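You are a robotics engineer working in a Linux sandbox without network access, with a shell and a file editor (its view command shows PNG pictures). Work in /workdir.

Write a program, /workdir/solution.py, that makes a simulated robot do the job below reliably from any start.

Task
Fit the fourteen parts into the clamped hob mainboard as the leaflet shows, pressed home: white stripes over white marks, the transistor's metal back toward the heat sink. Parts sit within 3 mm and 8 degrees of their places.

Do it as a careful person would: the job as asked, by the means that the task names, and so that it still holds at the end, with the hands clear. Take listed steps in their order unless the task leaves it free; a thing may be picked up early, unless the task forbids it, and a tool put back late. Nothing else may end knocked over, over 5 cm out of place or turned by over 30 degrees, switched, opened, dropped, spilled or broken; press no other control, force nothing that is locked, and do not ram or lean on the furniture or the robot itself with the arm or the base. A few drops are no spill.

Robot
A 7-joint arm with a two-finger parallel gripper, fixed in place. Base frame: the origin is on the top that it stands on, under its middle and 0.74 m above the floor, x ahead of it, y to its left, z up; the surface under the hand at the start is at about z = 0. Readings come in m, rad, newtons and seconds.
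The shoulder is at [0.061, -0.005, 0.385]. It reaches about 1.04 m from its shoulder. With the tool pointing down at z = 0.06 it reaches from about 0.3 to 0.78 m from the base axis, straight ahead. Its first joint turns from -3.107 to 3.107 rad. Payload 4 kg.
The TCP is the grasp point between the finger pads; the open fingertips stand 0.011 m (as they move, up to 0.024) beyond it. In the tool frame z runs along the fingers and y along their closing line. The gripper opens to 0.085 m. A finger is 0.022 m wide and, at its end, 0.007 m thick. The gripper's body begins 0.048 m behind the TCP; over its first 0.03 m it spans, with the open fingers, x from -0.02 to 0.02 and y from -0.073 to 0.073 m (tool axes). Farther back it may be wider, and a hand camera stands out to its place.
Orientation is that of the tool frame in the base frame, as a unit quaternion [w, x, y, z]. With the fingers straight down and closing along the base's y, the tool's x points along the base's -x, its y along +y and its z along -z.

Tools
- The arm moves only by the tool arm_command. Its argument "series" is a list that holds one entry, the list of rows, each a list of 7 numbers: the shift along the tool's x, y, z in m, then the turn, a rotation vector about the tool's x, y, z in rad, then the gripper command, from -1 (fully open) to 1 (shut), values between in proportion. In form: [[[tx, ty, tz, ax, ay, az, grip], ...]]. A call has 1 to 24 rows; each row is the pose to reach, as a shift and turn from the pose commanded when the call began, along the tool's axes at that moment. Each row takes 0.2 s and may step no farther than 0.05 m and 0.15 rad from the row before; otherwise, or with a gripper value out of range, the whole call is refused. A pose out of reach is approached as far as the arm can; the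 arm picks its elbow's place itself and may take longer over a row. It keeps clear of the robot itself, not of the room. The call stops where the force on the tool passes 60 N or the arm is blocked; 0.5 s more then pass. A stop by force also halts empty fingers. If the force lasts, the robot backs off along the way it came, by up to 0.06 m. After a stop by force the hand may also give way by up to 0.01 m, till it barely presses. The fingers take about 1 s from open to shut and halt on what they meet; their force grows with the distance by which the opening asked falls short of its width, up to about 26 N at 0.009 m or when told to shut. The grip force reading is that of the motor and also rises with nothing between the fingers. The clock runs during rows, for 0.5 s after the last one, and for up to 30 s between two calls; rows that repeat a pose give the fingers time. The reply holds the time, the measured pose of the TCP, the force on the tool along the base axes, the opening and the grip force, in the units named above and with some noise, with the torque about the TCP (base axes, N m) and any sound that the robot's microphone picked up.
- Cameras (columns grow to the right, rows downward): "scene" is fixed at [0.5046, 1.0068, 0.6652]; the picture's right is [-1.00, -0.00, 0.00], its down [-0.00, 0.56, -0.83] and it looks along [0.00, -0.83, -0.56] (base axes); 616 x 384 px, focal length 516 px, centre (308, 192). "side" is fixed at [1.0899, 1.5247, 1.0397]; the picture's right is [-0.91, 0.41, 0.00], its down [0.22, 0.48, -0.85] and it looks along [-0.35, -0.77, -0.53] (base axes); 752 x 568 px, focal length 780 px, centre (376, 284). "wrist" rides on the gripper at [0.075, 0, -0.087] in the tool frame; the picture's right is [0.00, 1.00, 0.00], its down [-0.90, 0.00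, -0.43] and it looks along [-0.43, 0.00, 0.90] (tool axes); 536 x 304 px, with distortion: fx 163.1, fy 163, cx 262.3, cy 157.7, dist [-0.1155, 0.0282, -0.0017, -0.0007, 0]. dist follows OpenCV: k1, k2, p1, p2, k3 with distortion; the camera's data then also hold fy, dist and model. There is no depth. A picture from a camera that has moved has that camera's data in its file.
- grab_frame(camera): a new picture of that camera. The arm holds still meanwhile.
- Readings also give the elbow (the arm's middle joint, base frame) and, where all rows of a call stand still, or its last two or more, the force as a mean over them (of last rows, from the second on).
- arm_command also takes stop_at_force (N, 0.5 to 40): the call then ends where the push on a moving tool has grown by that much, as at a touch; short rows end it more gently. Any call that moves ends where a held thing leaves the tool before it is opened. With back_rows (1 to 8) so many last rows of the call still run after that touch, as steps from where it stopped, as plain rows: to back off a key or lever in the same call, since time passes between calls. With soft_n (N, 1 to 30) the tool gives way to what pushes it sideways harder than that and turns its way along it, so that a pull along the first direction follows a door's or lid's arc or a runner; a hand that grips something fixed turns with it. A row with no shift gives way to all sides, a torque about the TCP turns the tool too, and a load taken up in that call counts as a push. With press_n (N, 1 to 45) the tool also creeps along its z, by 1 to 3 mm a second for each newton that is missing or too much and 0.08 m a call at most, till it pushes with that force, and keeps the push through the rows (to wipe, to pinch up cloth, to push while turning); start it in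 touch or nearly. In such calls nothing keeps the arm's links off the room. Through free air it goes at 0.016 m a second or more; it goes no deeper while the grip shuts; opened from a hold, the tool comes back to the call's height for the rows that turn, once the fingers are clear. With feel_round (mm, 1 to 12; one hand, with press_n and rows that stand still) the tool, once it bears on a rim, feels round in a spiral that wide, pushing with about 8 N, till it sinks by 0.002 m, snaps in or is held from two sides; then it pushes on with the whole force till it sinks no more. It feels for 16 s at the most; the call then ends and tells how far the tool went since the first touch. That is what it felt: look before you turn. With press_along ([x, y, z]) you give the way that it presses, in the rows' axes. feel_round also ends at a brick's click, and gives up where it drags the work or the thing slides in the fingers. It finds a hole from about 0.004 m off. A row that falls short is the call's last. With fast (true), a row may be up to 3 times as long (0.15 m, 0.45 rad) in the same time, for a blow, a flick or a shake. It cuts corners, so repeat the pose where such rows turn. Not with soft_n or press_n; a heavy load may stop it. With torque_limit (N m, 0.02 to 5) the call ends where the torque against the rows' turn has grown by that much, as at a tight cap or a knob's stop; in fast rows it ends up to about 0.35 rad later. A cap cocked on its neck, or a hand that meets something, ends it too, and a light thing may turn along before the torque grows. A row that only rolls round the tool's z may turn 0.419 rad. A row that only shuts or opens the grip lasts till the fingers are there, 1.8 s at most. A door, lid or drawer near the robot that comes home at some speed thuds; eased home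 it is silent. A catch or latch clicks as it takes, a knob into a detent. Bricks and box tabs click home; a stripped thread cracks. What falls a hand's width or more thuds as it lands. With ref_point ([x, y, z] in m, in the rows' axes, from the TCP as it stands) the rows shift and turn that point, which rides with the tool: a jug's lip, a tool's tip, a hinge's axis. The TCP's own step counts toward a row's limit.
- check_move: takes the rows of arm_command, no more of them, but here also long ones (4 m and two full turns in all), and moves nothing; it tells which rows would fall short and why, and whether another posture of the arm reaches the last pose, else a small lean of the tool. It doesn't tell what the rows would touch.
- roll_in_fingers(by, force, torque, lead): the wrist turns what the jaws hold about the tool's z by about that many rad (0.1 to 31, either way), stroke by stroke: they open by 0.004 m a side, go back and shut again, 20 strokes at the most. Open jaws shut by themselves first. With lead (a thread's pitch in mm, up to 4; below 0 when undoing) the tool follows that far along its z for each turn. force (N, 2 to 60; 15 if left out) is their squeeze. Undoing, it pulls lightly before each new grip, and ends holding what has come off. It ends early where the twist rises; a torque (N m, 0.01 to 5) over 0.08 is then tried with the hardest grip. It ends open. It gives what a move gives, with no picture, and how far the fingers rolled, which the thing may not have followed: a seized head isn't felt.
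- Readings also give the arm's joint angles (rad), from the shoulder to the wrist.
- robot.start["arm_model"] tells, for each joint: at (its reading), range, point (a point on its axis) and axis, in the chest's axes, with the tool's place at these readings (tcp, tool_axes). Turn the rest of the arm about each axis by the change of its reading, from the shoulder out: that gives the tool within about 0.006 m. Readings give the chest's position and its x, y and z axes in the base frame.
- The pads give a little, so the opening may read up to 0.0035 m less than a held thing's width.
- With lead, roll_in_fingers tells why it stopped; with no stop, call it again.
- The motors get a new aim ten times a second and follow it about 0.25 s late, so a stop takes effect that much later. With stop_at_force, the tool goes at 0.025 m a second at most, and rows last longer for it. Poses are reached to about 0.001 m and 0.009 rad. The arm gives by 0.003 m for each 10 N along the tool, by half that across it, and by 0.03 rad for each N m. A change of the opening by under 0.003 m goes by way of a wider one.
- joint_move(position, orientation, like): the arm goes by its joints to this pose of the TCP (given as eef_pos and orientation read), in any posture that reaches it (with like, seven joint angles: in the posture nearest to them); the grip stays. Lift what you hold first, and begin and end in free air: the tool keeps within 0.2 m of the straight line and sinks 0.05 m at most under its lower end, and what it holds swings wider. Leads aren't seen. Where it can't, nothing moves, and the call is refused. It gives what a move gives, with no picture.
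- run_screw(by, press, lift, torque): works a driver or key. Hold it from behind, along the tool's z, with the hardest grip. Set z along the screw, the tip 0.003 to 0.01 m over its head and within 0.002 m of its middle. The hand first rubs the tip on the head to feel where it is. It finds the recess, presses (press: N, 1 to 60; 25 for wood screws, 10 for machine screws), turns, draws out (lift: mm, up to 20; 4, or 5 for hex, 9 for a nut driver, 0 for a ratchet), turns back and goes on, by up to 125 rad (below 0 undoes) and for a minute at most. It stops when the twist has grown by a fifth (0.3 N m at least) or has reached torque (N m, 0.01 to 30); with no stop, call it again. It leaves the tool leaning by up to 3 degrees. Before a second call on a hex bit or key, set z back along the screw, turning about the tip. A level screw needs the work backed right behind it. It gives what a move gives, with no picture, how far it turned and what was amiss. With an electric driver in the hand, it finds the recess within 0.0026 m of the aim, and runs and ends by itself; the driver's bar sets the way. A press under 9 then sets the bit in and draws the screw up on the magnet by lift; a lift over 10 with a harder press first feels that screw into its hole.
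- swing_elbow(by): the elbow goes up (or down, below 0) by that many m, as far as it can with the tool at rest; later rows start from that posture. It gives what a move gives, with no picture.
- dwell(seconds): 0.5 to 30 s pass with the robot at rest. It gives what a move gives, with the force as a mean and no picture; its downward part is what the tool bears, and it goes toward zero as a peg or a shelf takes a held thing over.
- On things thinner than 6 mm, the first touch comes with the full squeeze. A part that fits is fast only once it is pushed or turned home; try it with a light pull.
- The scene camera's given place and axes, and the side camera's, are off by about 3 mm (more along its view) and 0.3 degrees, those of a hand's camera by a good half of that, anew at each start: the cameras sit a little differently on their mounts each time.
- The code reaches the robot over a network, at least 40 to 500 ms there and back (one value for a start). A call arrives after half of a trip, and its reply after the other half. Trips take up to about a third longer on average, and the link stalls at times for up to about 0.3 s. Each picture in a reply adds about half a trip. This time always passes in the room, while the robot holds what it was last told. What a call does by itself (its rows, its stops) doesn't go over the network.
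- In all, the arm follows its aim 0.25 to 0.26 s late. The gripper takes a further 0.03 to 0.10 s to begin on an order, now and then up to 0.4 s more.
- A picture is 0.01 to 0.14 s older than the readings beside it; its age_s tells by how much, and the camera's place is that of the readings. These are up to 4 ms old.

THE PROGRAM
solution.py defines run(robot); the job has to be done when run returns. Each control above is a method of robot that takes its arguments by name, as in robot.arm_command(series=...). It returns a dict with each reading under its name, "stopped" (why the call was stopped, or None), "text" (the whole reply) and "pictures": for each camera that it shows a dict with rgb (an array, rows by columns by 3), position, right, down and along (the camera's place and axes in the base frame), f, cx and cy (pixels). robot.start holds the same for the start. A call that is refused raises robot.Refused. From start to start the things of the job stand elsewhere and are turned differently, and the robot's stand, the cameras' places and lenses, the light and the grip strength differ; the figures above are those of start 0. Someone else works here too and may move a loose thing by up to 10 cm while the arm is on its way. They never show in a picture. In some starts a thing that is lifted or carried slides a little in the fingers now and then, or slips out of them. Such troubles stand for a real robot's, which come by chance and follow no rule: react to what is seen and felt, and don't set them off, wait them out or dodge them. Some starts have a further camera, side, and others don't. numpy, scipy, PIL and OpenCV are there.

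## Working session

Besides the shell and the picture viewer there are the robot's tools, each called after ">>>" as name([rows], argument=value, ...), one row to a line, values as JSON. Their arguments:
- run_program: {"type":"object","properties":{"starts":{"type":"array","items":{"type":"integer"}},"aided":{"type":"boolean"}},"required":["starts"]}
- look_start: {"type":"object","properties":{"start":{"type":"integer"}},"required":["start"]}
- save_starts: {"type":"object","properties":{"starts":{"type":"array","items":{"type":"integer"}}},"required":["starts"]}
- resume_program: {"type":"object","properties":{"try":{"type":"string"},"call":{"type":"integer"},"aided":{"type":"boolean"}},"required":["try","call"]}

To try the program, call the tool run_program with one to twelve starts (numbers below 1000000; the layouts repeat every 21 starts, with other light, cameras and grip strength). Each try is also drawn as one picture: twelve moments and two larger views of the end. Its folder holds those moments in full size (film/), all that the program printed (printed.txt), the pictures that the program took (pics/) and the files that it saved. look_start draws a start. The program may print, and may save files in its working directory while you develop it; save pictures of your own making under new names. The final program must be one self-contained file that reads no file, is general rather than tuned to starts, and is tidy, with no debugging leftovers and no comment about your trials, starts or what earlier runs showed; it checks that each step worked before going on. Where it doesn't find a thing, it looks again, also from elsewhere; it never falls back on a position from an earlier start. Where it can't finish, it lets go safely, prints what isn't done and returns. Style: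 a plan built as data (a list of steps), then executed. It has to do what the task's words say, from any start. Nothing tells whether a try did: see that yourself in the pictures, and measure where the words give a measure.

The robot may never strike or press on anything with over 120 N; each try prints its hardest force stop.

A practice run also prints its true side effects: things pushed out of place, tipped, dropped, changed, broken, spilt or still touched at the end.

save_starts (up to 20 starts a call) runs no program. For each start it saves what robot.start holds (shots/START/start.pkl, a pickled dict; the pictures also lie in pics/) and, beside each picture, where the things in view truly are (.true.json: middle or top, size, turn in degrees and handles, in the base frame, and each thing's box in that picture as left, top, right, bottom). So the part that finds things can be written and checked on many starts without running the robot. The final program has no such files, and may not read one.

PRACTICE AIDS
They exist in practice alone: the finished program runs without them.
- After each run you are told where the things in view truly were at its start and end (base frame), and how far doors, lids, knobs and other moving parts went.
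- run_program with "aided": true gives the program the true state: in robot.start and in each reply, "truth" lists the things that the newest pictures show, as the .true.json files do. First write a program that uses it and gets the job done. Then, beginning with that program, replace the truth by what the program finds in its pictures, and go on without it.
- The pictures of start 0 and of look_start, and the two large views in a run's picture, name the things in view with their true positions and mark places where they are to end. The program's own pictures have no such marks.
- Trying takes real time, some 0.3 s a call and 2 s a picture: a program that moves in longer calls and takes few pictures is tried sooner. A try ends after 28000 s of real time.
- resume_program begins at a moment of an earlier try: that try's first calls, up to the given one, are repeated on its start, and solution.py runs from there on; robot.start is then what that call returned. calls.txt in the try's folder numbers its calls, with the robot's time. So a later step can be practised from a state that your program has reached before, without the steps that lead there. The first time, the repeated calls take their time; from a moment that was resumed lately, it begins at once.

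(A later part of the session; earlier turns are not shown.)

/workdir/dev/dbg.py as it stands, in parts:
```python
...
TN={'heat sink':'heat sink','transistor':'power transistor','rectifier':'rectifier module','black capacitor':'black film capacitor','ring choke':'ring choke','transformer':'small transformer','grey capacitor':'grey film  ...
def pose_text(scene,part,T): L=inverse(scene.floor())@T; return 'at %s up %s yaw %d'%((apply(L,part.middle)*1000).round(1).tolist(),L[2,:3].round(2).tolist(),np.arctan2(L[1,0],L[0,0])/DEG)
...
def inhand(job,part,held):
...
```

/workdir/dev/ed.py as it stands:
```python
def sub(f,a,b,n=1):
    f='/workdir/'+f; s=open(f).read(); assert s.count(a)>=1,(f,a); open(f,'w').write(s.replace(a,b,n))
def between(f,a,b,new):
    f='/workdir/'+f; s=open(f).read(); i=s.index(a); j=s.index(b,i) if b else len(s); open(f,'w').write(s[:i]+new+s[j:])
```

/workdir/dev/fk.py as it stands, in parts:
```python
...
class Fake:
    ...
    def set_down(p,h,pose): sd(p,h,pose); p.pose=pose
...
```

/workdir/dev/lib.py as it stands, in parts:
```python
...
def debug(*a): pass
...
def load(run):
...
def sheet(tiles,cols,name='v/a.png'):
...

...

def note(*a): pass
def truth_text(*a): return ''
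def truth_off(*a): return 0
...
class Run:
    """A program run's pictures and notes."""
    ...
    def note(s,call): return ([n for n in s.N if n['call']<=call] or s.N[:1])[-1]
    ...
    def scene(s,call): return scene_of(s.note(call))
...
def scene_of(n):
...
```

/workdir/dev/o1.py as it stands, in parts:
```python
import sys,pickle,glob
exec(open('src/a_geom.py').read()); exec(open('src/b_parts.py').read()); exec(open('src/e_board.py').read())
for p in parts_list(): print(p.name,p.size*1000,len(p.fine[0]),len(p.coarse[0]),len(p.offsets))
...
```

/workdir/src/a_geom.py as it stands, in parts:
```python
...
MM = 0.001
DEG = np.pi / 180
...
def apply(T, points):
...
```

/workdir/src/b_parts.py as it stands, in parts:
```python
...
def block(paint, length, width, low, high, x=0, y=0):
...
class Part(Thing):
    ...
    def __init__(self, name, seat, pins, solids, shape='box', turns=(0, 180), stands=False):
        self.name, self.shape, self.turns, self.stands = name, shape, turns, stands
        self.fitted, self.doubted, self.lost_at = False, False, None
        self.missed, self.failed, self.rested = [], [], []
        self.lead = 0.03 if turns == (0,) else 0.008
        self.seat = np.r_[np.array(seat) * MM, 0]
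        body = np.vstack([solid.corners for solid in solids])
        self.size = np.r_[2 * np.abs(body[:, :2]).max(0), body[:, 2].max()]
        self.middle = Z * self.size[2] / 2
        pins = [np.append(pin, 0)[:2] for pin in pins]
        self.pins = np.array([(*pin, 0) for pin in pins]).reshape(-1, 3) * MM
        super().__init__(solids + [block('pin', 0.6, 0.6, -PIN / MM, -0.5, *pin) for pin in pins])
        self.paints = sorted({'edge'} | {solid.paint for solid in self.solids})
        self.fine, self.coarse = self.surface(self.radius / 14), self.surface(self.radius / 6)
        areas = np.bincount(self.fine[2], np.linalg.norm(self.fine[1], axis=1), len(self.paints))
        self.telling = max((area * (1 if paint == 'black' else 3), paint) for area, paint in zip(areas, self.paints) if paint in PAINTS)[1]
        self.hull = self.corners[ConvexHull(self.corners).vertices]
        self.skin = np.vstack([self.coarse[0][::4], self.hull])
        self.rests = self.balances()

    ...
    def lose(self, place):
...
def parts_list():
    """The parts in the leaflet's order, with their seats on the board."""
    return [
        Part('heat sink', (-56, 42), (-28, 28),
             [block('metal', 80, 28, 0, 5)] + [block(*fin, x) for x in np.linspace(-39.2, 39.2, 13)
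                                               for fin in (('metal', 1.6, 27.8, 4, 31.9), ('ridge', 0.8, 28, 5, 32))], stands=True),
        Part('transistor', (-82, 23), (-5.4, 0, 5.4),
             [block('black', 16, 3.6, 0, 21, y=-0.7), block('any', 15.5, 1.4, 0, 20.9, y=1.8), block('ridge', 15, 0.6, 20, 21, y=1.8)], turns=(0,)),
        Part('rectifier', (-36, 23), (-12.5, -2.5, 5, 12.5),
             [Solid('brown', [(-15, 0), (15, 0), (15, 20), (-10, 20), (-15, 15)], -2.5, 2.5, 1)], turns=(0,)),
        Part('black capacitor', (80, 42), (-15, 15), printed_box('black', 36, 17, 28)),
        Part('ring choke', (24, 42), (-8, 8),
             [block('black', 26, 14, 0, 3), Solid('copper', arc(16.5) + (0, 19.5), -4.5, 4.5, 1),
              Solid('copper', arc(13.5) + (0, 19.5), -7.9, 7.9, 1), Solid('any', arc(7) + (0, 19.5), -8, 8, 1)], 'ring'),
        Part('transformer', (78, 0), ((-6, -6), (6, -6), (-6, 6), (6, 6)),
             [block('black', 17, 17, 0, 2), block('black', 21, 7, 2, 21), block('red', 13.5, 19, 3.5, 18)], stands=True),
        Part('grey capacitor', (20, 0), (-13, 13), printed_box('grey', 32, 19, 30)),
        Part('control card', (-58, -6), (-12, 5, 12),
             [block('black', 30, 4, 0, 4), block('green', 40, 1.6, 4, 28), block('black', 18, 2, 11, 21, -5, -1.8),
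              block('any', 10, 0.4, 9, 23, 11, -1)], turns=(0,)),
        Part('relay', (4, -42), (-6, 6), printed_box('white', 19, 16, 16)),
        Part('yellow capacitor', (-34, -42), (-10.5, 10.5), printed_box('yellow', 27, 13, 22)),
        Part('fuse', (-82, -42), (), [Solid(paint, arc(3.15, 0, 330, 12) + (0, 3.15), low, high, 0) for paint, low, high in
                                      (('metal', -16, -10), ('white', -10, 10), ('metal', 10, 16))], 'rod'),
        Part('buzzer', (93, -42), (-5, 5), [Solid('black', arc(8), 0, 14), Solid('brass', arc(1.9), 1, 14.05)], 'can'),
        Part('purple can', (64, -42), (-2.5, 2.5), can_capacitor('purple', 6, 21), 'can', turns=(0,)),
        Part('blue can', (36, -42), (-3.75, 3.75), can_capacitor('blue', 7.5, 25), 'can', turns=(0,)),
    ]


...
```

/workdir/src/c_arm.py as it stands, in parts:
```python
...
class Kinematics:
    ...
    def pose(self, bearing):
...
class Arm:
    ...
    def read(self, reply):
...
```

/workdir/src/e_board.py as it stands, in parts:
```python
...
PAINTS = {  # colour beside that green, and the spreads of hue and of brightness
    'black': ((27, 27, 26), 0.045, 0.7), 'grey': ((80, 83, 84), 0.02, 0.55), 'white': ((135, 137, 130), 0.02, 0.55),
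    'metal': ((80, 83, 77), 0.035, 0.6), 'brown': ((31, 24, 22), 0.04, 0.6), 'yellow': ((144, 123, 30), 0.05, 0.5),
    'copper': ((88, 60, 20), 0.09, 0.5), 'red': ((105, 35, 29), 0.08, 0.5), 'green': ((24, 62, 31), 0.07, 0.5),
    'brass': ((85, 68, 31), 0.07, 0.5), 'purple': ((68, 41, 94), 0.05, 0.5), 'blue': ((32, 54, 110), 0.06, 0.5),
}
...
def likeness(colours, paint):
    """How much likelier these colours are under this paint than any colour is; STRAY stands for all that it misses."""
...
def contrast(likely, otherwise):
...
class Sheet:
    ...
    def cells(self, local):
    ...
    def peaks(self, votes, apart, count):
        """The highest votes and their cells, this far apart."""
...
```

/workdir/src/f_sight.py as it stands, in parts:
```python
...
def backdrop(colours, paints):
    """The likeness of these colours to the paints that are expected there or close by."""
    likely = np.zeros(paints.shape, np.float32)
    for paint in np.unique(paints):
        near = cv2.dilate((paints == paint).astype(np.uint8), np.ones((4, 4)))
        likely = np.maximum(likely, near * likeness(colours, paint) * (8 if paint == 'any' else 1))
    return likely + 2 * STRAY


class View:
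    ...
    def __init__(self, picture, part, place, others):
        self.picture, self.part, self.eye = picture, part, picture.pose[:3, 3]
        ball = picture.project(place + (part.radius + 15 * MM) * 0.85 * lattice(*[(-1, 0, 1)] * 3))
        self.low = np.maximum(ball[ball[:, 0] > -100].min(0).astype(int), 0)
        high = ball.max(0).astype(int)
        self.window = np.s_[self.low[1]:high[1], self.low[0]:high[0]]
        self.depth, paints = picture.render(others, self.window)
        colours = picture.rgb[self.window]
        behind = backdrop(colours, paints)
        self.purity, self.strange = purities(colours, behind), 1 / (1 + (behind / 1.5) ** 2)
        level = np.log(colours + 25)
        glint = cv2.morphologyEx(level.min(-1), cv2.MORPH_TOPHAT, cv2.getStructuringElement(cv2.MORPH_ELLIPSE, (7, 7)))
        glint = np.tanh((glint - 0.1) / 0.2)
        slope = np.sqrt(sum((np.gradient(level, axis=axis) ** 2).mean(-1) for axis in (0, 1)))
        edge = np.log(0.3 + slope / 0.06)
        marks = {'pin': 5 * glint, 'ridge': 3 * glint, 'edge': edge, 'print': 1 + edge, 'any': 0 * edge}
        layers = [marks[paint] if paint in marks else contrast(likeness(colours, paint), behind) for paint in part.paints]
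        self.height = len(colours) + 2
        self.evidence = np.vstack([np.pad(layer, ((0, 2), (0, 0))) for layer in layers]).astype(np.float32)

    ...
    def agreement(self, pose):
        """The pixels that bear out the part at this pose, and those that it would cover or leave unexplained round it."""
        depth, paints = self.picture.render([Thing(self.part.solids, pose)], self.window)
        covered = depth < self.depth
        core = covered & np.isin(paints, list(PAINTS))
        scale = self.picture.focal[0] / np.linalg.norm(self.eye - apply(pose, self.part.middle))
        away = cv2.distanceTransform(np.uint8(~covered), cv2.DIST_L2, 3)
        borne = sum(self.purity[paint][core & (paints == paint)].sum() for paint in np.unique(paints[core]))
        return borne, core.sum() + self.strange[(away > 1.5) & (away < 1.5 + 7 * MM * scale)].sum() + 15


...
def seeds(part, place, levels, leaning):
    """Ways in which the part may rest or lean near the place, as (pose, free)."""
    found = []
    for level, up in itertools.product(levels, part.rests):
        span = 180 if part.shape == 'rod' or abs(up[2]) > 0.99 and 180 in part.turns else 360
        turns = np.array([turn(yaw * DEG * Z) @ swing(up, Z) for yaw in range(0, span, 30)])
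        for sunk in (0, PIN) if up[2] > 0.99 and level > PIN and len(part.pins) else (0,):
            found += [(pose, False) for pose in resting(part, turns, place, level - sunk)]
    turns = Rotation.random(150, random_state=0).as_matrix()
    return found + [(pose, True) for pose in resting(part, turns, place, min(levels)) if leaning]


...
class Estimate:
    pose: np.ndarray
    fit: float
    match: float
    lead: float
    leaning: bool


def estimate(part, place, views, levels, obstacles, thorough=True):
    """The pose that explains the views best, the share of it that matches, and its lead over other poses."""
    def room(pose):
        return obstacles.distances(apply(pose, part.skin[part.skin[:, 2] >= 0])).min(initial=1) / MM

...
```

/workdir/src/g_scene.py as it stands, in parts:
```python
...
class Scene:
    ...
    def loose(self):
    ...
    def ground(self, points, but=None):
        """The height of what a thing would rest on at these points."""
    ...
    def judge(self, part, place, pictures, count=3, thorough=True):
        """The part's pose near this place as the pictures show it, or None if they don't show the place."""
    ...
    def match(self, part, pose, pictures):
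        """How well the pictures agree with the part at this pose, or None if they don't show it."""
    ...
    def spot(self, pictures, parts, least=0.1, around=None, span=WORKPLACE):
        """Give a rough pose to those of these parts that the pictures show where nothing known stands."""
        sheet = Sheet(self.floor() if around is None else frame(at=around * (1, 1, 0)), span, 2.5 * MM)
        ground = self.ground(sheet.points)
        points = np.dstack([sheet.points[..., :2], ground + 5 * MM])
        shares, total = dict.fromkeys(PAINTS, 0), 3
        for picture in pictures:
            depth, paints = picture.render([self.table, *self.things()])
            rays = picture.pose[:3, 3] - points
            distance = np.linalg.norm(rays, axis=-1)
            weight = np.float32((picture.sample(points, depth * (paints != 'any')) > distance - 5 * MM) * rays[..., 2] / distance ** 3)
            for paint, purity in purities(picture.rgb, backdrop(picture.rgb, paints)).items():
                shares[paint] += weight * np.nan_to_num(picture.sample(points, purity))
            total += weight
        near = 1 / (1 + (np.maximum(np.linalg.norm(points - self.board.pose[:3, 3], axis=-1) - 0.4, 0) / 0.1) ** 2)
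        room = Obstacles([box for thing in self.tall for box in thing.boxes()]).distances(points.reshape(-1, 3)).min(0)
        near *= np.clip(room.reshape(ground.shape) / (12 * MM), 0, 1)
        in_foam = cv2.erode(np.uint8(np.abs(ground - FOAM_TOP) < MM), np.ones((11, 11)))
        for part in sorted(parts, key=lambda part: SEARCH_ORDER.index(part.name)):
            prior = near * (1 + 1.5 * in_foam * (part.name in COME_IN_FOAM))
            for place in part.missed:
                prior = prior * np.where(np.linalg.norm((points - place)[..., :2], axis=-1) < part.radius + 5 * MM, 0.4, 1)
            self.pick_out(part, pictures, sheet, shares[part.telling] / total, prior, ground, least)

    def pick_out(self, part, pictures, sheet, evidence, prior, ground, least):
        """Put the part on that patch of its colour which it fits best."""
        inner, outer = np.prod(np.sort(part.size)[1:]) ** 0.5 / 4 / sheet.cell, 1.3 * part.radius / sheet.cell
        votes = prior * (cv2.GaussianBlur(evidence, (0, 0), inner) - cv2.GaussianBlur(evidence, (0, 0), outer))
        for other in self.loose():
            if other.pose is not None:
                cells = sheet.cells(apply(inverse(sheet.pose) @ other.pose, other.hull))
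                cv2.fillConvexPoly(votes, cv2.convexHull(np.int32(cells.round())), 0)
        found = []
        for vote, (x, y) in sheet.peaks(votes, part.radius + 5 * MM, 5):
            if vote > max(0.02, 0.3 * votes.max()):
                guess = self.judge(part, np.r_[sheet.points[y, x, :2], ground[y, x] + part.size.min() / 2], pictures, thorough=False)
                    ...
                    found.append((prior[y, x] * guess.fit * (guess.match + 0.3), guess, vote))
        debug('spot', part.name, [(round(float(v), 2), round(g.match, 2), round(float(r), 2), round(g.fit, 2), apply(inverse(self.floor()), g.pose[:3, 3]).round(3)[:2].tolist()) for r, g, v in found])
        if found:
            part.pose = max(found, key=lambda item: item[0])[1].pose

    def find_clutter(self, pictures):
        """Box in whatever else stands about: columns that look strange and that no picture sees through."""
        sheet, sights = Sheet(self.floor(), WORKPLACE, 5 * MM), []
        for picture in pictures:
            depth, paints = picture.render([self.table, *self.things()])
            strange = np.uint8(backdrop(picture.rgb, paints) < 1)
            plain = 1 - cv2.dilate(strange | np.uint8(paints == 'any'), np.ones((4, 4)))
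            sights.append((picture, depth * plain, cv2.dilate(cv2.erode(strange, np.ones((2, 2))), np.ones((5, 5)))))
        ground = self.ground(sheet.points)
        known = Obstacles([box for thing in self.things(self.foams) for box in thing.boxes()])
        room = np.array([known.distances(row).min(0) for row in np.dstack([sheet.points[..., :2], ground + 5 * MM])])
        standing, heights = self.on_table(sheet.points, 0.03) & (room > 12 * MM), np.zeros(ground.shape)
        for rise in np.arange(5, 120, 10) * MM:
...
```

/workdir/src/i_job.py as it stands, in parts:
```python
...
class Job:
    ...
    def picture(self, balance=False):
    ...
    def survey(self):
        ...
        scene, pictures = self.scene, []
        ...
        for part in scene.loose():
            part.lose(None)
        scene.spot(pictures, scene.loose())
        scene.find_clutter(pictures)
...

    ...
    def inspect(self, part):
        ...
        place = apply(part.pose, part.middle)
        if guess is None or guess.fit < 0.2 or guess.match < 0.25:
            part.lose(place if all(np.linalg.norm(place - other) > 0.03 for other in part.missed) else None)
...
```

```bash
cd /workdir && grep -m3 "spot relay\|errors" runs/013_start2/debug.txt | cut -c1-400; grep -h "inspect" runs/01[013]*/debug.txt | python3 -c "
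import sys,re,collections,numpy as np
D=collections.defaultdict(list)
for l in sys.stdin:
    m=re.match(r'#\d+ inspect (.*) (\d+) \(([-\d.]+), ([-\d.]+), ([-\d.]+), (\w+),.*ERR \[(.*?)\]',l)
    if m: D[m[1],np.linalg.norm(eval('['+m[7]+']'))<5].append((float(m[3]),float(m[4])))
for k,v in sorted(D.items()):
    v=np.array(v); print(k,len(v),'fit',np.percentile(v[:,0],[0,10,50,100]).round(2),'match',np.percentile(v[:,1],[0,10,50,100]).round(2))
"; cat v/mock_s1.txt | grep "FAILED\|<" | cut -c1-330
```

```text
#50 spot relay [(0.38, -0.07, 0.05, 0.19, [0.037, 0.088]), (0.34, 0.66, 0.43, 0.45, [0.171, -0.072]), (0.2, 0.47, 0.27, 0.36, [0.162, -0.067])]
#50    errors []
#57 spot relay []
('black capacitor', np.True_) 31 fit [0.37 0.42 0.57 0.66] match [0.54 0.56 0.6  0.67]
('blue can', np.True_) 32 fit [0.49 0.56 0.62 0.7 ] match [0.59 0.68 0.76 0.85]
('buzzer', np.False_) 1 fit [0.38 0.38 0.38 0.38] match [0.59 0.59 0.59 0.59]
('buzzer', np.True_) 13 fit [0.41 0.44 0.5  0.6 ] match [0.48 0.49 0.54 0.64]
('control card', np.True_) 5 fit [0.51 0.52 0.54 0.57] match [0.54 0.57 0.63 0.67]
('fuse', np.True_) 22 fit [0.53 0.54 0.6  0.68] match [0.75 0.77 0.83 0.89]
('grey capacitor', np.True_) 17 fit [0.58 0.63 0.65 0.73] match [0.61 0.66 0.71 0.84]
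('heat sink', np.False_) 3 fit [0.   0.05 0.26 0.26] match [-0.98 -0.79 -0.04  0.07]
('heat sink', np.True_) 12 fit [0.23 0.25 0.41 0.64] match [0.26 0.34 0.68 0.94]
('purple can', np.True_) 29 fit [0.4  0.46 0.61 0.72] match [0.53 0.58 0.77 0.89]
('rectifier', np.True_) 20 fit [0.38 0.39 0.52 0.72] match [0.52 0.58 0.73 0.81]
('relay', np.False_) 1 fit [0. 0. 0. 0.] match [0. 0. 0. 0.]
('relay', np.True_) 21 fit [0.58 0.65 0.67 0.69] match [0.73 0.85 0.87 0.96]
('ring choke', np.True_) 17 fit [0.45 0.47 0.51 0.55] match [0.47 0.47 0.5  0.59]
('transformer', np.True_) 5 fit [0.45 0.45 0.47 0.57] match [0.52 0.52 0.54 0.54]
('transistor', np.False_) 13 fit [0.04 0.12 0.41 0.56] match [-0.04  0.14  0.23  0.64]
('transistor', np.True_) 16 fit [0.46 0.5  0.56 0.6 ] match [0.43 0.48 0.78 0.92]
('yellow capacitor', np.True_) 17 fit [0.38 0.42 0.43 0.61] match [0.67 0.69 0.74 0.82]
2 {'j': 0} transi:sPF1 rectif:PF1 grey c:E-0F contro:F1 relay:FL16 yellow:sF<the arm finds no w>FL16 fuse:Fz buzzer:sF1L16 purple:szF2L16 blue c:szFL16
5 {'j': 0} transi:PF1 rectif:ETs1PF1 ring c:sF1<the arm finds no w>PF(48s) transf:F0 contro:F1 fuse:s2zFz buzzer:szF1L16 purple:ss1zF2L16 blue c:sF2
7 {'j': 0} transi:ETTTT<FAILED at [-57.7, -3.8, 28.0] up [-1.0, 0.0, 0.0] yaw 78> rectif:PF black :EF ring c:szF transf:sFL16 grey c:FL16 contro:Es1zF1 relay:FL26 yellow:FL16 fuse:Fz buzzer:F1L26 purple:sssss<FAILED at [-135.9, 74.9, 6.2] up [1.0, 0.0, 0.0] yaw -84> blue c:sszFL26
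8 {'j': 11} transi:PF1 rectif:szF1 ring c:TTTTT<FAILED at [159.9, 58.7, 18.0] up [0.0, 0.0, -1.0] yaw 34> contro:sF1 fuse:Fz buzzer:sF1 purple:ss1zF2 blue c:sF2
11 {'j': 10} transi:EETs1F1 rectif:TTTTT<FAILED at [268.0, 143.8, 14.1] up [0.71, 0.0, -0.71] yaw -66> ring c:szF grey c:fusessF contro:sF1 fuse:Fz buzzer:sF1 purple:szF1 blue c:szF
12 {'j': 5} transi:EEEEE<FAILED at [275.1, 54.3, 8.0] up [-1.0, 0.0, 0.0] yaw 84> rectif:F1 ring c:sF2 contro:szF1 fuse:Fz buzzer:TTTTT<FAILED at [-125.3, 145.7, 7.0] up [0.0, 0.0, -1.0] yaw 98> purple:szF2 blue c:F2
14 {'j': 0} transi:EETTT<FAILED at [280.4, 89.8, 8.0] up [1.0, 0.0, 0.0] yaw -49> rectif:PF1 contro:s1PF relay:sFL16 fuse:Fz buzzer:FL16 purple:sF1L16 blue c:szFL16
20 {'j': 0} transi:sF1 rectif:sF1 contro:sF1 fuse:<the fingers find n><FAILED at [-282.4, 164.8, 3.2] up [0.0, 1.0, 0.0] yaw -118> buzzer:sF1 purple:sF2 blue c:sF2
```

```bash
cd /workdir && grep -B14 "RELOCATED" runs/013*/debug.txt | grep "RELOC\|spot.*(\|inspect" | cut -c1-230; sed -n 30,70p dev/fk.py
```

```text
runs/013_start2/debug.txt-#100 inspect transistor 3 (0.49, 0.43, 0.062, False, 'at [-316.8, -4.6, 24.5] up [0.0, 0.0, 1.0] yaw -1', 'ERR [-0.1, -0.5, -0.5] dyaw -1 tilt 0/0')
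runs/013_start2/debug.txt-#100 spot fuse [(0.1, 0.75, 0.46, 0.44, [-0.35, -0.064]), (0.06, 0.68, 0.39, 0.4, [-0.35, 0.014]), (0.06, 0.6, 0.39, 0.43, [-0.35, 0.039])]
runs/013_start2/debug.txt:#100 RELOCATED fuse at [-349.8, -63.8, 3.1] up [0.0, 0.0, 1.0] yaw -89 ERR [383.0, 158.7, 0.1] dyaw 71 tilt 0/120
runs/013_start2/debug.txt-#196 inspect black capacitor 3 (0.43, 0.62, 0.024, False, 'at [116.3, 138.1, 8.5] up [0.0, 1.0, 0.0] yaw 134', 'ERR [-0.2, 0.3, -0.5] dyaw 0 tilt 89/90')
runs/013_start2/debug.txt-#196 spot fuse [(0.06, 0.61, 0.16, 0.47, [0.182, 0.173]), (0.06, 0.59, 0.15, 0.45, [0.163, 0.173]), (0.05, 0.57, 0.14, 0.46, [0.129, 0.173]), (0.04, 0.48, 0.1, 0.41, [0.085, 0.174])]
runs/013_start2/debug.txt:#196 RELOCATED fuse at [182.5, 172.6, 3.1] up [0.0, 0.0, 1.0] yaw 179 ERR [-149.6, -77.2, 0.1] dyaw -19 tilt 0/120
runs/013_start2/debug.txt-#386 inspect transformer 3 (0.45, 0.54, 0.31, False, 'at [-83.7, 116.2, 16.5] up [0.0, 0.0, 1.0] yaw 174', 'ERR [0.6, -0.0, -0.5] dyaw 179 tilt 0/0')
runs/013_start2/debug.txt-#386 spot relay [(0.09, 0.46, 0.25, 0.34, [-0.127, 0.054])]
runs/013_start2/debug.txt:#386 RELOCATED relay at [-127.5, 54.0, 26.5] up [0.0, 0.0, -1.0] yaw 59 ERR [298.5, -126.0, 9.5] dyaw 49 tilt 180/0
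runs/013_start6/debug.txt-#336 inspect rectifier 3 (0.44, 0.52, 0.068, False, 'at [283.0, -104.4, 16.5] up [0.0, 1.0, 0.0] yaw 17', 'ERR [0.3, -0.4, 0.5] dyaw 0 tilt 89/90')
runs/013_start6/debug.txt-#336 spot fuse [(0.1, 0.5, 0.28, 0.35, [0.355, -0.146])]
runs/013_start6/debug.txt:#336 RELOCATED fuse at [355.3, -146.4, 3.2] up [0.0, 0.0, 1.0] yaw -158 ERR [-63.8, 232.6, 0.1] dyaw 57 tilt 0/0
runs/013_start6/debug.txt-#355 inspect rectifier 3 (0.62, 0.78, 0.102, False, 'at [254.0, 45.5, 2.5] up [0.0, 1.0, 0.0] yaw 0', 'ERR [0.2, -0.5, 0.5] dyaw 0 tilt 89/90')
runs/013_start6/debug.txt-#355 spot fuse [(0.48, 0.89, 0.9, 0.75, [0.29, 0.087])]
runs/013_start6/debug.txt:#355 RELOCATED fuse at [290.4, 87.1, 3.2] up [0.0, 0.0, 1.0] yaw -38 ERR [0.7, -1.0, 0.1] dyaw 177 tilt 0/0
        return Estimate(p.pose,1,1,0.0 if p.name=='buzzer' else 0.1,lean_of(p,p.pose)>6*DEG)
    J.inspect=inspect; J.picture=lambda *a:None; S.match=lambda *a:1; J.feel_holes=lambda h,p: J.descend(h,p,[5])
    pk=J.pick
    def pick(p,m):
        J.arm.open_to(0.02); F.block=0
        oo=J.arm.open_to
        def ot(w,wait=0):
            if w==0: F.block=m.grip.width
            oo(w,wait)
        J.arm.open_to=ot
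        try: return pk(p,m)
        finally: J.arm.open_to=oo
    J.pick=pick
    sd=J.set_down
    def set_down(p,h,pose): sd(p,h,pose); p.pose=pose
    J.set_down=set_down
    out=[]
    for p in S.parts:
        if os.environ.get('SEED'):
            up=p.rests[rng.integers(len(p.rests))] if rng.random()<0.3 else turn(rng.random()*6.3*Z)@Y if p.shape=='can' else Y*rng.choice([1,-1])
            up=Y if up[2]>0.9 and not p.stands else up
            for _ in range(200):
                at=apply(S.floor(),rng.uniform(-1,1,3)*(0.3,0.17,0)); lv=S.ground(at[None])[0]
                T=resting(p,(turn(rng.random()*6.3*Z)@swing(up,Z))[None],at,lv)[0]
                if lv<0.021 and S.obstacles([p]).distances(apply(shifted(T,0.002*Z),p.skin)).min()>0.001 and np.ptp(S.ground(apply(T,p.hull)))==0 and np.linalg.norm(at)>0.3: break
            p.pose=T
        if p.pose is None: out.append(p.name+':-'); continue
        t=time.time(); i0=len(log); keep=p.pose
        for i in range(5):
            try: J.advance(p)
            except Trouble as e:
                log.append(('T',str(e)[:18]))
                if p.pose is None: break
            if p.fitted: break
        if not p.fitted: p.pose=S.seats(p)[0]; p.fitted=True; log.append(('T','FAILED '+pose_text(S,p,keep)))
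        d=''
        for a in log[i0:]:
            if a[0]=='move':
                up=eval(a[8].split('up ')[1].split(' yaw')[0])
                d+=('' if a[1]==p.name else a[1])+('F' if a[2]!='set_down' else 'P' if 0.3<up[2]<0.95 else 'T' if up[2]<-0.9 else 'E' if abs(up[0])>0.9 and p.shape!='can' else 's')+('%.0f'%a[4] if a[4]<2 else '')+('t%d'%(a[6]*1000) if a[6]<PLAY else '')+('z' if abs(a[7][0][2])>0.5 else '')
            if a[0]=='T': d+='<'+a[1]+'>'
```

```bash
cd /workdir && python3 - <<'E'
exec(open('dev/ed.py').read())
sub('src/b_parts.py',"block('any', 15.5, 1.4, 0, 20.9, y=1.8)","block('metal', 15.5, 1.4, 0, 20.9, y=1.8)")
sub('src/b_parts.py',"""        self.telling = max((area * (1 if paint == 'black' else 3), paint) for area, paint in zip(areas, self.paints) if paint in PAINTS)[1]
""","""        weights = {paint: area * (1 if paint == 'black' else 3) for area, paint in zip(areas, self.paints) if paint in PAINTS}
        self.telling = list(weights) if name == 'transistor' else [max(weights, key=weights.get)]
""")
sub('src/g_scene.py',"shares[part.telling] / total","sum(shares[paint] for paint in part.telling) / total")
between('src/g_scene.py',"        found = []\n        for vote, (x, y)","        debug('spot'","""        cells = [cell for vote, cell in sheet.peaks(votes, part.radius + 5 * MM, 7) if vote > max(least / 2, 0.3 * votes.max())]
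        if part.lost_at is not None:
            cells.append(np.unravel_index(np.linalg.norm(sheet.points - part.lost_at, axis=-1).argmin(), votes.shape)[::-1])
        found = []
        for x, y in cells:
            guess = self.judge(part, np.r_[sheet.points[y, x, :2], ground[y, x] + part.size.min() / 2], pictures, thorough=False)
            if guess and guess.fit > least and guess.match > 2 * least - 0.3 and votes[y, x] != 0:
                found.append((prior[y, x] * guess.merit, guess, votes[y, x]))
""")
sub('src/f_sight.py',"""    leaning: bool

""","""    leaning: bool

    @property
    def merit(self):
        return self.fit * (self.match + 0.3)

""")
sub('src/i_job.py',"""            part.lose(None)
        scene.spot(pictures, scene.loose())""","""            part.lose(None if part.pose is None else apply(part.pose, part.middle))
        scene.spot(pictures, scene.loose())""")
sub('src/g_scene.py',"""        if found:
            part.pose = max(found, key=lambda item: item[0])[1].pose
""","""        if found:
            part.pose, part.lost_at = max(found, key=lambda item: item[0])[1].pose, None

    def mistaken(self, part, guess, pictures):
        \"\"\"Tells whether another loose part explains the pictures clearly better than this guess; it is then put there.\"\"\"
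        place, part.pose = apply(guess.pose, part.middle), None
        for other in self.loose():
            if other is not part and 0.6 < other.radius / part.radius < 1.7:
                rival = self.judge(other, place, pictures, thorough=False)
                if rival and rival.match > guess.match + 0.1 and rival.merit > guess.merit:
                    other.pose = rival.pose
                    return True
        part.pose = guess.pose
        return False
""")
sub('src/i_job.py',"if guess is None or guess.fit < 0.2 or guess.match < 0.25:","if guess is None or guess.fit < 0.2 or guess.match < 0.22 or guess.match < 0.45 and scene.mistaken(part, guess, pictures):")
E
cat > dev/insp.py <<'E'
# insp.py PART RUNPREFIX.. : re-run the recorded inspections of a part
exec(open('/workdir/dev/lib.py').read())
from multiprocessing import Pool
def one(a):
    name,i=a; R=Run(name); n=R.N[i]; S=scene_of(n); p=[p for p in S.parts if p.name==n['part']][0]; pics=[R.picture(m[0]) for m in n['pics']]
    if p.pose is None or not pics: return name,n['call'],None
    g=S.judge(p,apply(p.pose,p.middle),pics,5); t=n['truth'].get(TN[p.name])
    if g is None: return name,n['call'],None
    return name,n['call'],len(pics),round(g.fit,2),round(g.match,2),round(g.lead,3),pose_text(S,p,g.pose),t and (((apply(g.pose,p.centre)-t['centre'])*1000).round(1).tolist(),round((np.arctan2(g.pose[1,0],g.pose[0,0])/DEG-t['yaw']+90)%360-90)),'MISTAKEN' if g.match<0.45 and S.mistaken(p,g,pics) else ''
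J=[(r,i) for a in sys.argv[2:] for d in sorted(glob.glob(f'/workdir/runs/{a}*')) for r in [d.split('/')[-1]] for i,n in enumerate(pickle.load(open(d+'/log.pkl','rb'))[1]) if n['kind']=='inspect' and n['part'].startswith(sys.argv[1])]
with Pool(2) as pool:
    for o in pool.imap(one,J): print(*o,flush=True)
E
python3 dev/insp.py transis 011 013 | cut -c1-170
```

```text
011_start0 90 3 0.15 0.06 0.032 at [260.9, -4.6, 21.4] up [1.0, 0.0, 0.0] yaw -161 ([-406.9, -406.2, -0.6], 198) MISTAKEN
011_start0 132 3 0.4 0.45 0.133 at [-316.9, -5.2, 25.2] up [0.0, 0.0, 1.0] yaw 0 ([-0.0, -0.0, 0.2], 0) 
011_start12 88 3 0.22 0.02 0.042 at [-321.1, 1.0, 33.1] up [0.24, -0.11, 0.96] yaw -42 ([-1.9, 14.2, 9.2], -37) 
011_start12 96 5 0.18 -0.1 0.309 at [-350.8, -16.5, 26.2] up [0.05, -0.09, 0.99] yaw -102 ([80.5, 29.0, 6.2], -17) MISTAKEN
011_start12 145 3 0.56 0.64 0.054 at [-267.6, 12.7, 17.9] up [0.0, -1.0, 0.0] yaw -85 ([7.8, 8.1, 1.9], -3) 
011_start12 164 3 0.57 0.68 0.057 at [-264.5, 22.2, 17.9] up [0.0, -1.0, 0.0] yaw -92 ([-0.3, 0.2, 0.9], -1) 
011_start12 181 3 0.56 0.83 0.079 at [-263.3, 21.7, 17.9] up [0.0, -1.0, 0.0] yaw -92 ([0.6, -0.3, 0.9], -1) 
011_start12 233 3 0.57 0.87 0.076 at [-263.1, 21.6, 17.9] up [0.0, -1.0, 0.0] yaw -91 ([0.4, -0.1, 0.9], 0) 
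011_start12 250 3 0.56 0.85 0.065 at [-263.1, 21.6, 17.9] up [0.0, -1.0, 0.0] yaw -91 ([0.4, -0.2, 0.9], 0) 
011_start12 302 3 0.59 0.82 0.083 at [-263.2, 21.9, 17.9] up [0.0, -1.0, 0.0] yaw -92 ([0.5, -0.5, 0.9], 0) 
011_start12 315 3 0.56 0.81 0.071 at [-263.4, 22.0, 17.9] up [0.0, -1.0, 0.0] yaw -92 ([-0.3, -0.6, 0.9], -1) 
011_start12 363 3 0.56 0.78 0.076 at [-263.5, 22.1, 17.9] up [0.0, -1.0, 0.0] yaw -92 ([-0.2, -0.7, 0.9], -1) 
011_start12 378 3 0.55 0.85 0.084 at [-263.9, 22.2, 17.9] up [0.0, -1.0, 0.0] yaw -92 ([0.2, 0.2, 0.9], 0) 
011_start4 307 3 0.35 0.28 0.038 at [415.0, -102.5, 16.5] up [0.0, 0.0, 1.0] yaw -129 ([-710.4, 95.8, -8.5], 226) MISTAKEN
011_start4 314 5 0.36 0.23 0.005 at [414.2, -102.7, 16.5] up [0.0, 0.0, 1.0] yaw 34 ([-709.7, 96.0, -8.5], 31) MISTAKEN
011_start4 370 3 0.37 0.24 0.047 at [-294.7, -6.3, 24.5] up [0.0, 0.0, 1.0] yaw 7 ([-0.8, -1.1, -0.5], 3) 
013_start0 91 3 0.41 0.47 0.102 at [-317.1, -5.3, 24.5] up [0.0, 0.0, 1.0] yaw 0 ([0.2, 0.1, -0.5], 0) 
013_start12 117 3 0.34 0.34 0.062 at [-317.1, -4.6, 24.5] up [0.0, 0.0, 1.0] yaw 0 ([0.3, -0.9, -0.5], 0) 
013_start12 143 3 0.55 0.92 0.122 at [-204.7, 42.2, 16.5] up [0.0, -1.0, 0.0] yaw 16 ([1.0, -0.7, -0.5], -1) 
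013_start12 164 3 0.45 0.78 0.096 at [-164.5, -225.1, 2.5] up [0.0, -1.0, 0.0] yaw 28 ([0.3, 0.4, -0.5], -2) 
013_start12 230 3 0.42 0.26 0.004 at [142.3, 138.2, 16.5] up [0.0, 0.0, 1.0] yaw -83 ([-297.1, -266.4, 10.5], 190) MISTAKEN
013_start12 238 5 0.37 0.27 0.006 at [141.8, 137.8, 16.5] up [0.0, 0.0, 1.0] yaw 92 ([-296.7, -266.1, 10.5], 5) MISTAKEN
013_start12 254 3 0.0 0.6 0.011 at [52.2, 71.5, 8.0] up [1.0, 0.0, 0.0] yaw -179 ([-204.1, -199.7, 5.0], 93) 
013_start12 274 3 0.36 0.29 0.0 at [142.9, 137.5, 10.5] up [0.0, 0.0, -1.0] yaw -90 ([-297.8, -265.7, 10.5], 182) MISTAKEN
013_start12 280 5 0.37 0.24 0.007 at [141.6, 137.6, 16.5] up [0.0, 0.0, 1.0] yaw 54 ([-296.5, -265.8, 10.5], -33) MISTAKEN
013_start12 304 3 0.47 0.31 0.018 at [171.0, 107.9, 4.6] up [0.11, -0.99, 0.13] yaw -57 ([-323.4, -234.5, 1.2], 216) MISTAKEN
013_start12 309 5 0.43 0.26 0.011 at [170.1, 107.3, 7.3] up [0.21, -0.92, -0.32] yaw -53 ([-322.6, -234.0, 5.2], 219) MISTAKEN
013_start2 100 3 0.31 0.17 0.068 at [-316.8, -4.6, 24.5] up [0.0, 0.0, 1.0] yaw 0 ([-0.2, -0.5, -0.5], -1) 
013_start6 119 3 0.23 0.16 0.07 at [-326.4, -0.4, 24.5] up [0.0, 0.0, 1.0] yaw 0 ([0.6, -0.7, -0.5], 1) 
```

```bash
cd /workdir && python3 - <<'E'
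exec(open('dev/ed.py').read())
sub('src/b_parts.py',"block('metal', 15.5, 1.4, 0, 20.9, y=1.8)","block('mirror', 15.5, 1.4, 0, 20.9, y=1.8)")
sub('src/b_parts.py',"""        weights = {paint: area * (1 if paint == 'black' else 3) for area, paint in zip(areas, self.paints) if paint in PAINTS}
        self.telling = list(weights) if name == 'transistor' else [max(weights, key=weights.get)]
""","""        weights = {paint: area * (1 if paint == 'black' else 3) for area, paint in zip(areas, self.paints) if paint in PAINTS}
        self.telling = [max(weights, key=weights.get)] + ['metal'] * ('mirror' in self.paints)
""")
sub('src/f_sight.py',"(8 if paint == 'any' else 1)","(8 if paint in ('any', 'mirror') else 1)")
sub('src/f_sight.py',"'print': 1 + edge, 'any': 0 * edge}","'print': 1 + edge, 'any': 0 * edge,\n                 'mirror': np.maximum(contrast(likeness(colours, 'metal'), behind), 0)}")
sub('src/f_sight.py',"        return borne, core.sum() + self.strange","        shine = self.purity['metal'][covered & (paints == 'mirror')].sum()\n        return borne + shine, shine + core.sum() + self.strange")
E
python3 dev/insp.py transis 011_start0 011_start4 013 | cut -c1-170; cat > /tmp/t.py <<'E'
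exec(open('dev/lib.py').read())
def debug(*a): print(*a)
R=Run('013_start12'); n=[n for n in R.N if n['kind']=='search'][1]; S=scene_of(n); P=[R.picture(m[0]) for m in n['pics']]
p=S.parts[1]; S.spot(P,[p],0.22,np.array([0.44,-0.22,0]),(0.36,0.36)); print(pose_text(S,p,p.pose),apply(p.pose,p.centre))
g=S.judge(p,apply(p.pose,p.middle),P,5); print(g.fit,g.match,g.lead,pose_text(S,p,g.pose))
E
python3 /tmp/t.py
```

```text
011_start0 90 3 0.19 0.17 0.013 at [267.3, 0.8, 26.0] up [0.87, 0.45, 0.18] yaw 131 ([-407.8, -414.5, 3.4], 132) MISTAKEN
011_start0 132 3 0.57 0.64 0.128 at [-316.9, -5.2, 25.2] up [0.0, 0.0, 1.0] yaw 0 ([-0.0, -0.0, 0.2], 0) 
011_start4 307 3 0.42 0.31 0.032 at [415.1, -102.6, 16.5] up [0.0, 0.0, 1.0] yaw -129 ([-710.6, 95.9, -8.5], 227) MISTAKEN
011_start4 314 5 0.47 0.26 0.003 at [414.0, -102.4, 16.5] up [0.0, 0.0, 1.0] yaw 32 ([-709.5, 95.7, -8.5], 28) MISTAKEN
011_start4 370 3 0.6 0.49 0.034 at [-294.7, -6.2, 24.5] up [0.0, 0.0, 1.0] yaw 6 ([-0.8, -1.1, -0.5], 3) 
013_start0 91 3 0.58 0.64 0.091 at [-317.1, -5.3, 24.5] up [0.0, 0.0, 1.0] yaw 0 ([0.2, 0.1, -0.5], 0) 
013_start12 117 3 0.54 0.57 0.032 at [-317.1, -4.6, 24.5] up [0.0, 0.0, 1.0] yaw 0 ([0.3, -0.8, -0.5], 0) 
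013_start12 143 3 0.56 0.92 0.122 at [-204.7, 42.1, 16.5] up [0.0, -1.0, 0.0] yaw 16 ([1.0, -0.6, -0.5], -1) 
013_start12 164 3 0.46 0.79 0.088 at [-164.4, -225.2, 2.5] up [0.0, -1.0, 0.0] yaw 28 ([0.3, 0.5, -0.5], -2) 
013_start12 230 3 0.55 0.35 0.011 at [141.6, 137.2, 10.5] up [0.0, 0.0, -1.0] yaw -110 ([-296.4, -265.4, 10.5], 162) MISTAKEN
013_start12 238 5 0.48 0.29 0.001 at [141.3, 137.8, 16.5] up [0.0, 0.0, 1.0] yaw 93 ([-296.2, -266.0, 10.5], 6) MISTAKEN
013_start12 254 3 0.11 0.17 0.029 at [40.1, 72.1, 11.0] up [0.93, 0.35, 0.14] yaw 113 ([-192.0, -200.2, 7.6], 26) MISTAKEN
013_start12 274 3 0.55 0.35 0.001 at [145.1, 137.8, 10.5] up [0.0, 0.0, -1.0] yaw 98 ([-300.0, -266.0, 10.5], 11) MISTAKEN
013_start12 280 5 0.41 0.33 0.01 at [140.9, 137.5, 10.5] up [0.0, 0.0, -1.0] yaw -98 ([-295.8, -265.7, 10.5], 174) MISTAKEN
013_start12 304 3 0.46 0.33 0.017 at [171.1, 108.1, 2.5] up [0.0, -1.0, 0.0] yaw -57 ([-323.4, -234.6, -0.5], 216) MISTAKEN
013_start12 309 5 0.45 0.27 0.02 at [169.4, 107.5, 7.6] up [0.21, -0.9, 0.38] yaw 119 ([-326.6, -237.3, 3.5], 32) MISTAKEN
013_start2 100 3 0.5 0.43 0.062 at [-316.8, -4.6, 24.5] up [0.0, 0.0, 1.0] yaw -1 ([-0.1, -0.5, -0.5], -2) 
013_start6 119 3 0.53 0.49 0.082 at [-326.4, -0.4, 24.5] up [0.0, 0.0, 1.0] yaw 0 ([0.6, -0.6, -0.5], 1) 
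spot transistor [(0.39, 0.88, 0.82, 0.7, [-0.163, -0.128])]
at [-152.7, -128.6, 2.5] up [0.0, 1.0, 0.0] yaw 88 [ 0.436  -0.2038  0.0025]
0.6966570398896104 0.87546283 0.08324374 at [-152.7, -128.6, 2.5] up [0.0, 1.0, 0.0] yaw 88
```

```bash
cd /workdir && python3 - <<'E'
exec(open('dev/ed.py').read())
sub('src/f_sight.py',"contrast(likeness(colours, 'metal'), behind), 0)}","contrast(likeness(colours, 'metal'), behind + 3 * likeness(colours, 'black')), 0)}")
sub('src/g_scene.py',"if rival and rival.match > guess.match + 0.1 and rival.merit > guess.merit:","if rival and rival.match > max(guess.match + 0.1, 0.4) and rival.merit > max(guess.merit, 0.25):")
sub('dev/fk.py',"def set_down(p,h,pose): sd(p,h,pose); p.pose=pose","def set_down(p,h,m): sd(p,h,m); p.pose=m.goal")
sub('dev/fk.py',"J.feel_holes=lambda h,p:","J.feel_holes=lambda h,p,f:")
sub('dev/lib.py',"def note(*a): pass","def note(*a): pass\ndef inhand(*a): pass")
E
python3 dev/insp.py transis 011_start0 013_start0 013_start2 013_start6 | cut -c1-170;  python3 dev/insp.py transis 013_start12 | head -3 | cut -c1-170; python3 /tmp/t.py; cat v/mock_s1.txt | cut -c1-250; tail -12 dev/fk.py
```

```text
011_start0 90 3 0.16 0.16 0.027 at [265.9, -8.7, 20.3] up [0.5, 0.86, -0.0] yaw 107 ([-413.3, -406.9, -1.7], 107) MISTAKEN
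011_start0 132 3 0.57 0.64 0.156 at [-316.9, -5.2, 25.2] up [0.0, 0.0, 1.0] yaw 0 ([-0.0, -0.0, 0.2], 0) 
013_start0 91 3 0.58 0.64 0.104 at [-317.1, -5.3, 24.5] up [0.0, 0.0, 1.0] yaw 0 ([0.2, 0.1, -0.5], 0) 
013_start2 100 3 0.5 0.43 0.062 at [-316.8, -4.6, 24.5] up [0.0, 0.0, 1.0] yaw -1 ([-0.1, -0.5, -0.5], -2) 
013_start6 119 3 0.52 0.49 0.097 at [-326.4, -0.4, 24.5] up [0.0, 0.0, 1.0] yaw 0 ([0.6, -0.6, -0.5], 1) 
013_start12 117 3 0.55 0.57 0.065 at [-317.1, -4.6, 24.5] up [0.0, 0.0, 1.0] yaw 0 ([0.3, -0.8, -0.5], 0) 
013_start12 143 3 0.56 0.92 0.119 at [-204.7, 42.1, 16.5] up [0.0, -1.0, 0.0] yaw 16 ([1.0, -0.6, -0.5], -1) 
013_start12 164 3 0.46 0.79 0.103 at [-164.4, -225.2, 2.5] up [0.0, -1.0, 0.0] yaw 28 ([0.3, 0.5, -0.5], -2) 
spot transistor []
0 {'j': 2} transi:sF1 rectif:PF1 ring c:s2F transf:F1 fuse:Fz buzzer:szF1 purple:szF2
1 {'j': 4} heat s:fusesF transi:PF1 rectif:szF1 ring c:szF1 transf:F1 contro:sF1 fuse:st2zFz buzzer:F1 purple:szF2 blue c:F1
2 {'j': 0} transi:sPF1 rectif:PF1 grey c:E-0F contro:F1 relay:FL16 yellow:sF<the arm finds no w>FL16 fuse:Fz buzzer:sF1L16 purple:szF2L16 blue c:szFL16
3 {'j': 0} heat s:fusesF transi:szF1 rectif:F1 ring c:s2zF contro:F1 fuse:Fz buzzer:sF1 purple:F1
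4 {'j': 2} transi:F1 rectif:szPF1 ring c:sF1 contro:s1F1 fuse:Fz buzzer:F1L16 purple:sF1L16
5 {'j': 0} transi:PF1 rectif:ETs1PF1 ring c:sF1<the arm finds no w>PF(48s) transf:F0 contro:F1 fuse:s2zFz buzzer:szF1L16 purple:ss1zF2L16 blue c:sF2
6 {'j': 3} transi:F1 rectif:PF ring c:sF1 transf:F2 contro:PF relay:EF yellow:EF fuse:Fz buzzer:sF1 purple:sF2 blue c:F2
7 {'j': 0} transi:ETTTT<FAILED at [-57.7, -3.8, 28.0] up [-1.0, 0.0, 0.0] yaw 78> rectif:PF black :EF ring c:szF transf:sFL16 grey c:FL16 contro:Es1zF1 relay:FL26 yellow:FL16 fuse:Fz buzzer:F1L26 purple:sssss<FAILED at [-135.9, 74.9, 6.2] up [1.0, 0.
8 {'j': 11} transi:PF1 rectif:szF1 ring c:TTTTT<FAILED at [159.9, 58.7, 18.0] up [0.0, 0.0, -1.0] yaw 34> contro:sF1 fuse:Fz buzzer:sF1 purple:ss1zF2 blue c:sF2
9 {'j': 7} transi:PF1 rectif:sPF1 contro:sF1 fuse:Fz purple:sF2 blue c:F2
10 {'j': 0} transi:szPPF1 rectif:PPF1 transf:EF contro:sF1 fuse:Fz buzzer:s2F1 purple:F1 blue c:szF
11 {'j': 10} transi:EETs1F1 rectif:TTTTT<FAILED at [268.0, 143.8, 14.1] up [0.71, 0.0, -0.71] yaw -66> ring c:szF grey c:fusessF contro:sF1 fuse:Fz buzzer:sF1 purple:szF1 blue c:szF
12 {'j': 5} transi:EEEEE<FAILED at [275.1, 54.3, 8.0] up [-1.0, 0.0, 0.0] yaw 84> rectif:F1 ring c:sF2 contro:szF1 fuse:Fz buzzer:TTTTT<FAILED at [-125.3, 145.7, 7.0] up [0.0, 0.0, -1.0] yaw 98> purple:szF2 blue c:F2
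13 {'j': 0} transi:PF1 rectif:PF1 ring c:szF transf:fusesEF contro:sF1 relay:F1 yellow:EF fuse:Fz buzzer:sF1 purple:s2F2
14 {'j': 0} transi:EETTT<FAILED at [280.4, 89.8, 8.0] up [1.0, 0.0, 0.0] yaw -49> rectif:PF1 contro:s1PF relay:sFL16 fuse:Fz buzzer:FL16 purple:sF1L16 blue c:szFL16
15 {'j': 3} transi:PF1 rectif:szPF1 ring c:sF1 contro:F2 fuse:Fz buzzer:sF1 purple:sF2
16 {'j': 3} transi:PF1 rectif:Es0zF1 contro:F1 fuse:Fz buzzer:F1L26 purple:s2zF2 blue c:s2F
17 {'j': 0} transi:PF rectif:szPF ring c:F1 yellow:E1F fuse:s-0zFz buzzer:F1 purple:sszF2 blue c:F1
19 {'j': 0} heat s:EF transi:PF1 rectif:s1F1 ring c:fusessF contro:sF1 fuse:Fz buzzer:sF1 purple:szF2 blue c:sF2
20 {'j': 0} transi:sF1 rectif:sF1 contro:sF1 fuse:<the fingers find n><FAILED at [-282.4, 164.8, 3.2] up [0.0, 1.0, 0.0] yaw -118> buzzer:sF1 purple:sF2 blue c:sF2
        d=''
        for a in log[i0:]:
            if a[0]=='move':
                up=eval(a[8].split('up ')[1].split(' yaw')[0])
                d+=('' if a[1]==p.name else a[1])+('F' if a[2]!='set_down' else 'P' if 0.3<up[2]<0.95 else 'T' if up[2]<-0.9 else 'E' if abs(up[0])>0.9 and p.shape!='can' else 's')+('%.0f'%a[4] if a[4]<2 else '')+('t%d'%(a[6]*1000) if a[6]<PLAY else '')+('z' if abs(a[7][0][2])>0.5 else '')
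            if a[0]=='T': d+='<'+a[1]+'>'
            if a[0]=='top touch' and a[3]>9: d+='L%d'%a[3]
        if d not in('F','sF'): out.append(f'{p.name[:6]}:{d}'+(f'({time.time()-t:.0f}s)' if time.time()-t>40 else ''))
    pickle.dump(log,open(f'v/fk{k}.pkl','wb'))
    return f'{k} {F.n} '+' '.join(out)
with Pool(2) as pool:
    for o in pool.imap(one,[k for k in range(21) if k!=18] if sys.argv[1]=='all' else eval(sys.argv[1])): sys.stdout.write(o+'\n'); sys.stdout.flush()Traceback (most recent call last):
  File "/workdir/dev/insp.py", line 12, in <module>
    for o in pool.imap(one,J): print(*o,flush=True)
                               ~~~~~^^^^^^^^^^^^^^^
BrokenPipeError: [Errno 32] Broken pipe
Exception ignored on flushing sys.stdout:
BrokenPipeError: [Errno 32] Broken pipe
Traceback (most recent call last):
  File "/tmp/t.py", line 4, in <module>
    p=S.parts[1]; S.spot(P,[p],0.22,np.array([0.44,-0.22,0]),(0.36,0.36)); print(pose_text(S,p,p.pose),apply(p.pose,p.centre))
                                                                                 ~~~~~~~~~^^^^^^^^^^^^
  File "<string>", line 1, in pose_text
ValueError: matmul: Input operand 1 does not have enough dimensions (has 0, gufunc core with signature (n?,k),(k,m?)->(n?,m?) requires 1)
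```

```bash
cd /workdir && cat >> /tmp/t.py <<'E'
E
sed -i 's/^p=S.parts\[1\]; /p=S.parts[1]; oj=S.judge\ndef j(*a,**k):\n    g=oj(*a,**k); print(a[1],g and (g.fit,g.match,pose_text(S,p,g.pose))); return g\nS.judge=j\n/' /tmp/t.py; python3 /tmp/t.py 2>&1 | head; grep -n "mirror" src/*.py | cut -c1-200
```

```text
[ 0.6188 -0.3987  0.0165] (0.06399758652471722, 0.1522851512121182, 'at [-333.4, 66.7, 6.7] up [1.0, 0.0, 0.0] yaw -179')
[ 0.5613 -0.3987  0.0165] (0.08395504218879787, 0.18404175805647321, 'at [-281.5, 66.8, 6.7] up [-1.0, 0.0, 0.0] yaw -179')
[ 0.4863 -0.3987  0.0165] (0.07541675899032832, 0.12760099918685885, 'at [-206.7, 66.9, 6.7] up [1.0, 0.0, 0.0] yaw -179')
[ 0.5138 -0.3987  0.0165] (0.07091285037695966, 0.13937325437569303, 'at [-230.2, 66.8, 6.7] up [-1.0, 0.0, 0.0] yaw 179')
[ 0.4288 -0.2037  0.0025] (0.08323907725304922, 0.6704365, 'at [-152.5, -128.2, 2.5] up [0.0, -1.0, 0.0] yaw -90')
[ 0.4612 -0.3987  0.0165] (0.07287356109722161, 0.12864343849741702, 'at [-176.9, 66.9, 6.7] up [-1.0, 0.0, 0.0] yaw 179')
[ 0.5962 -0.3987  0.0165] (0.07595967144770271, 0.17616508204846945, 'at [-319.3, 66.9, 6.7] up [1.0, 0.0, 0.0] yaw -178')
spot transistor []
Traceback (most recent call last):
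  File "/tmp/t.py", line 8, in <module>
src/b_parts.py:106:        self.telling = [max(weights, key=weights.get)] + ['metal'] * ('mirror' in self.paints)
src/b_parts.py:155:             [block('black', 16, 3.6, 0, 21, y=-0.7), block('mirror', 15.5, 1.4, 0, 20.9, y=1.8), block('ridge', 15, 0.6, 20, 21, y=1.8)], turns=(0,)),
src/f_sight.py:10:        likely = np.maximum(likely, near * likeness(colours, paint) * (8 if paint in ('any', 'mirror') else 1))
src/f_sight.py:33:                 'mirror': np.maximum(contrast(likeness(colours, 'metal'), behind + 3 * likeness(colours, 'black')), 0)}
src/f_sight.py:68:        shine = self.purity['metal'][covered & (paints == 'mirror')].sum()
```

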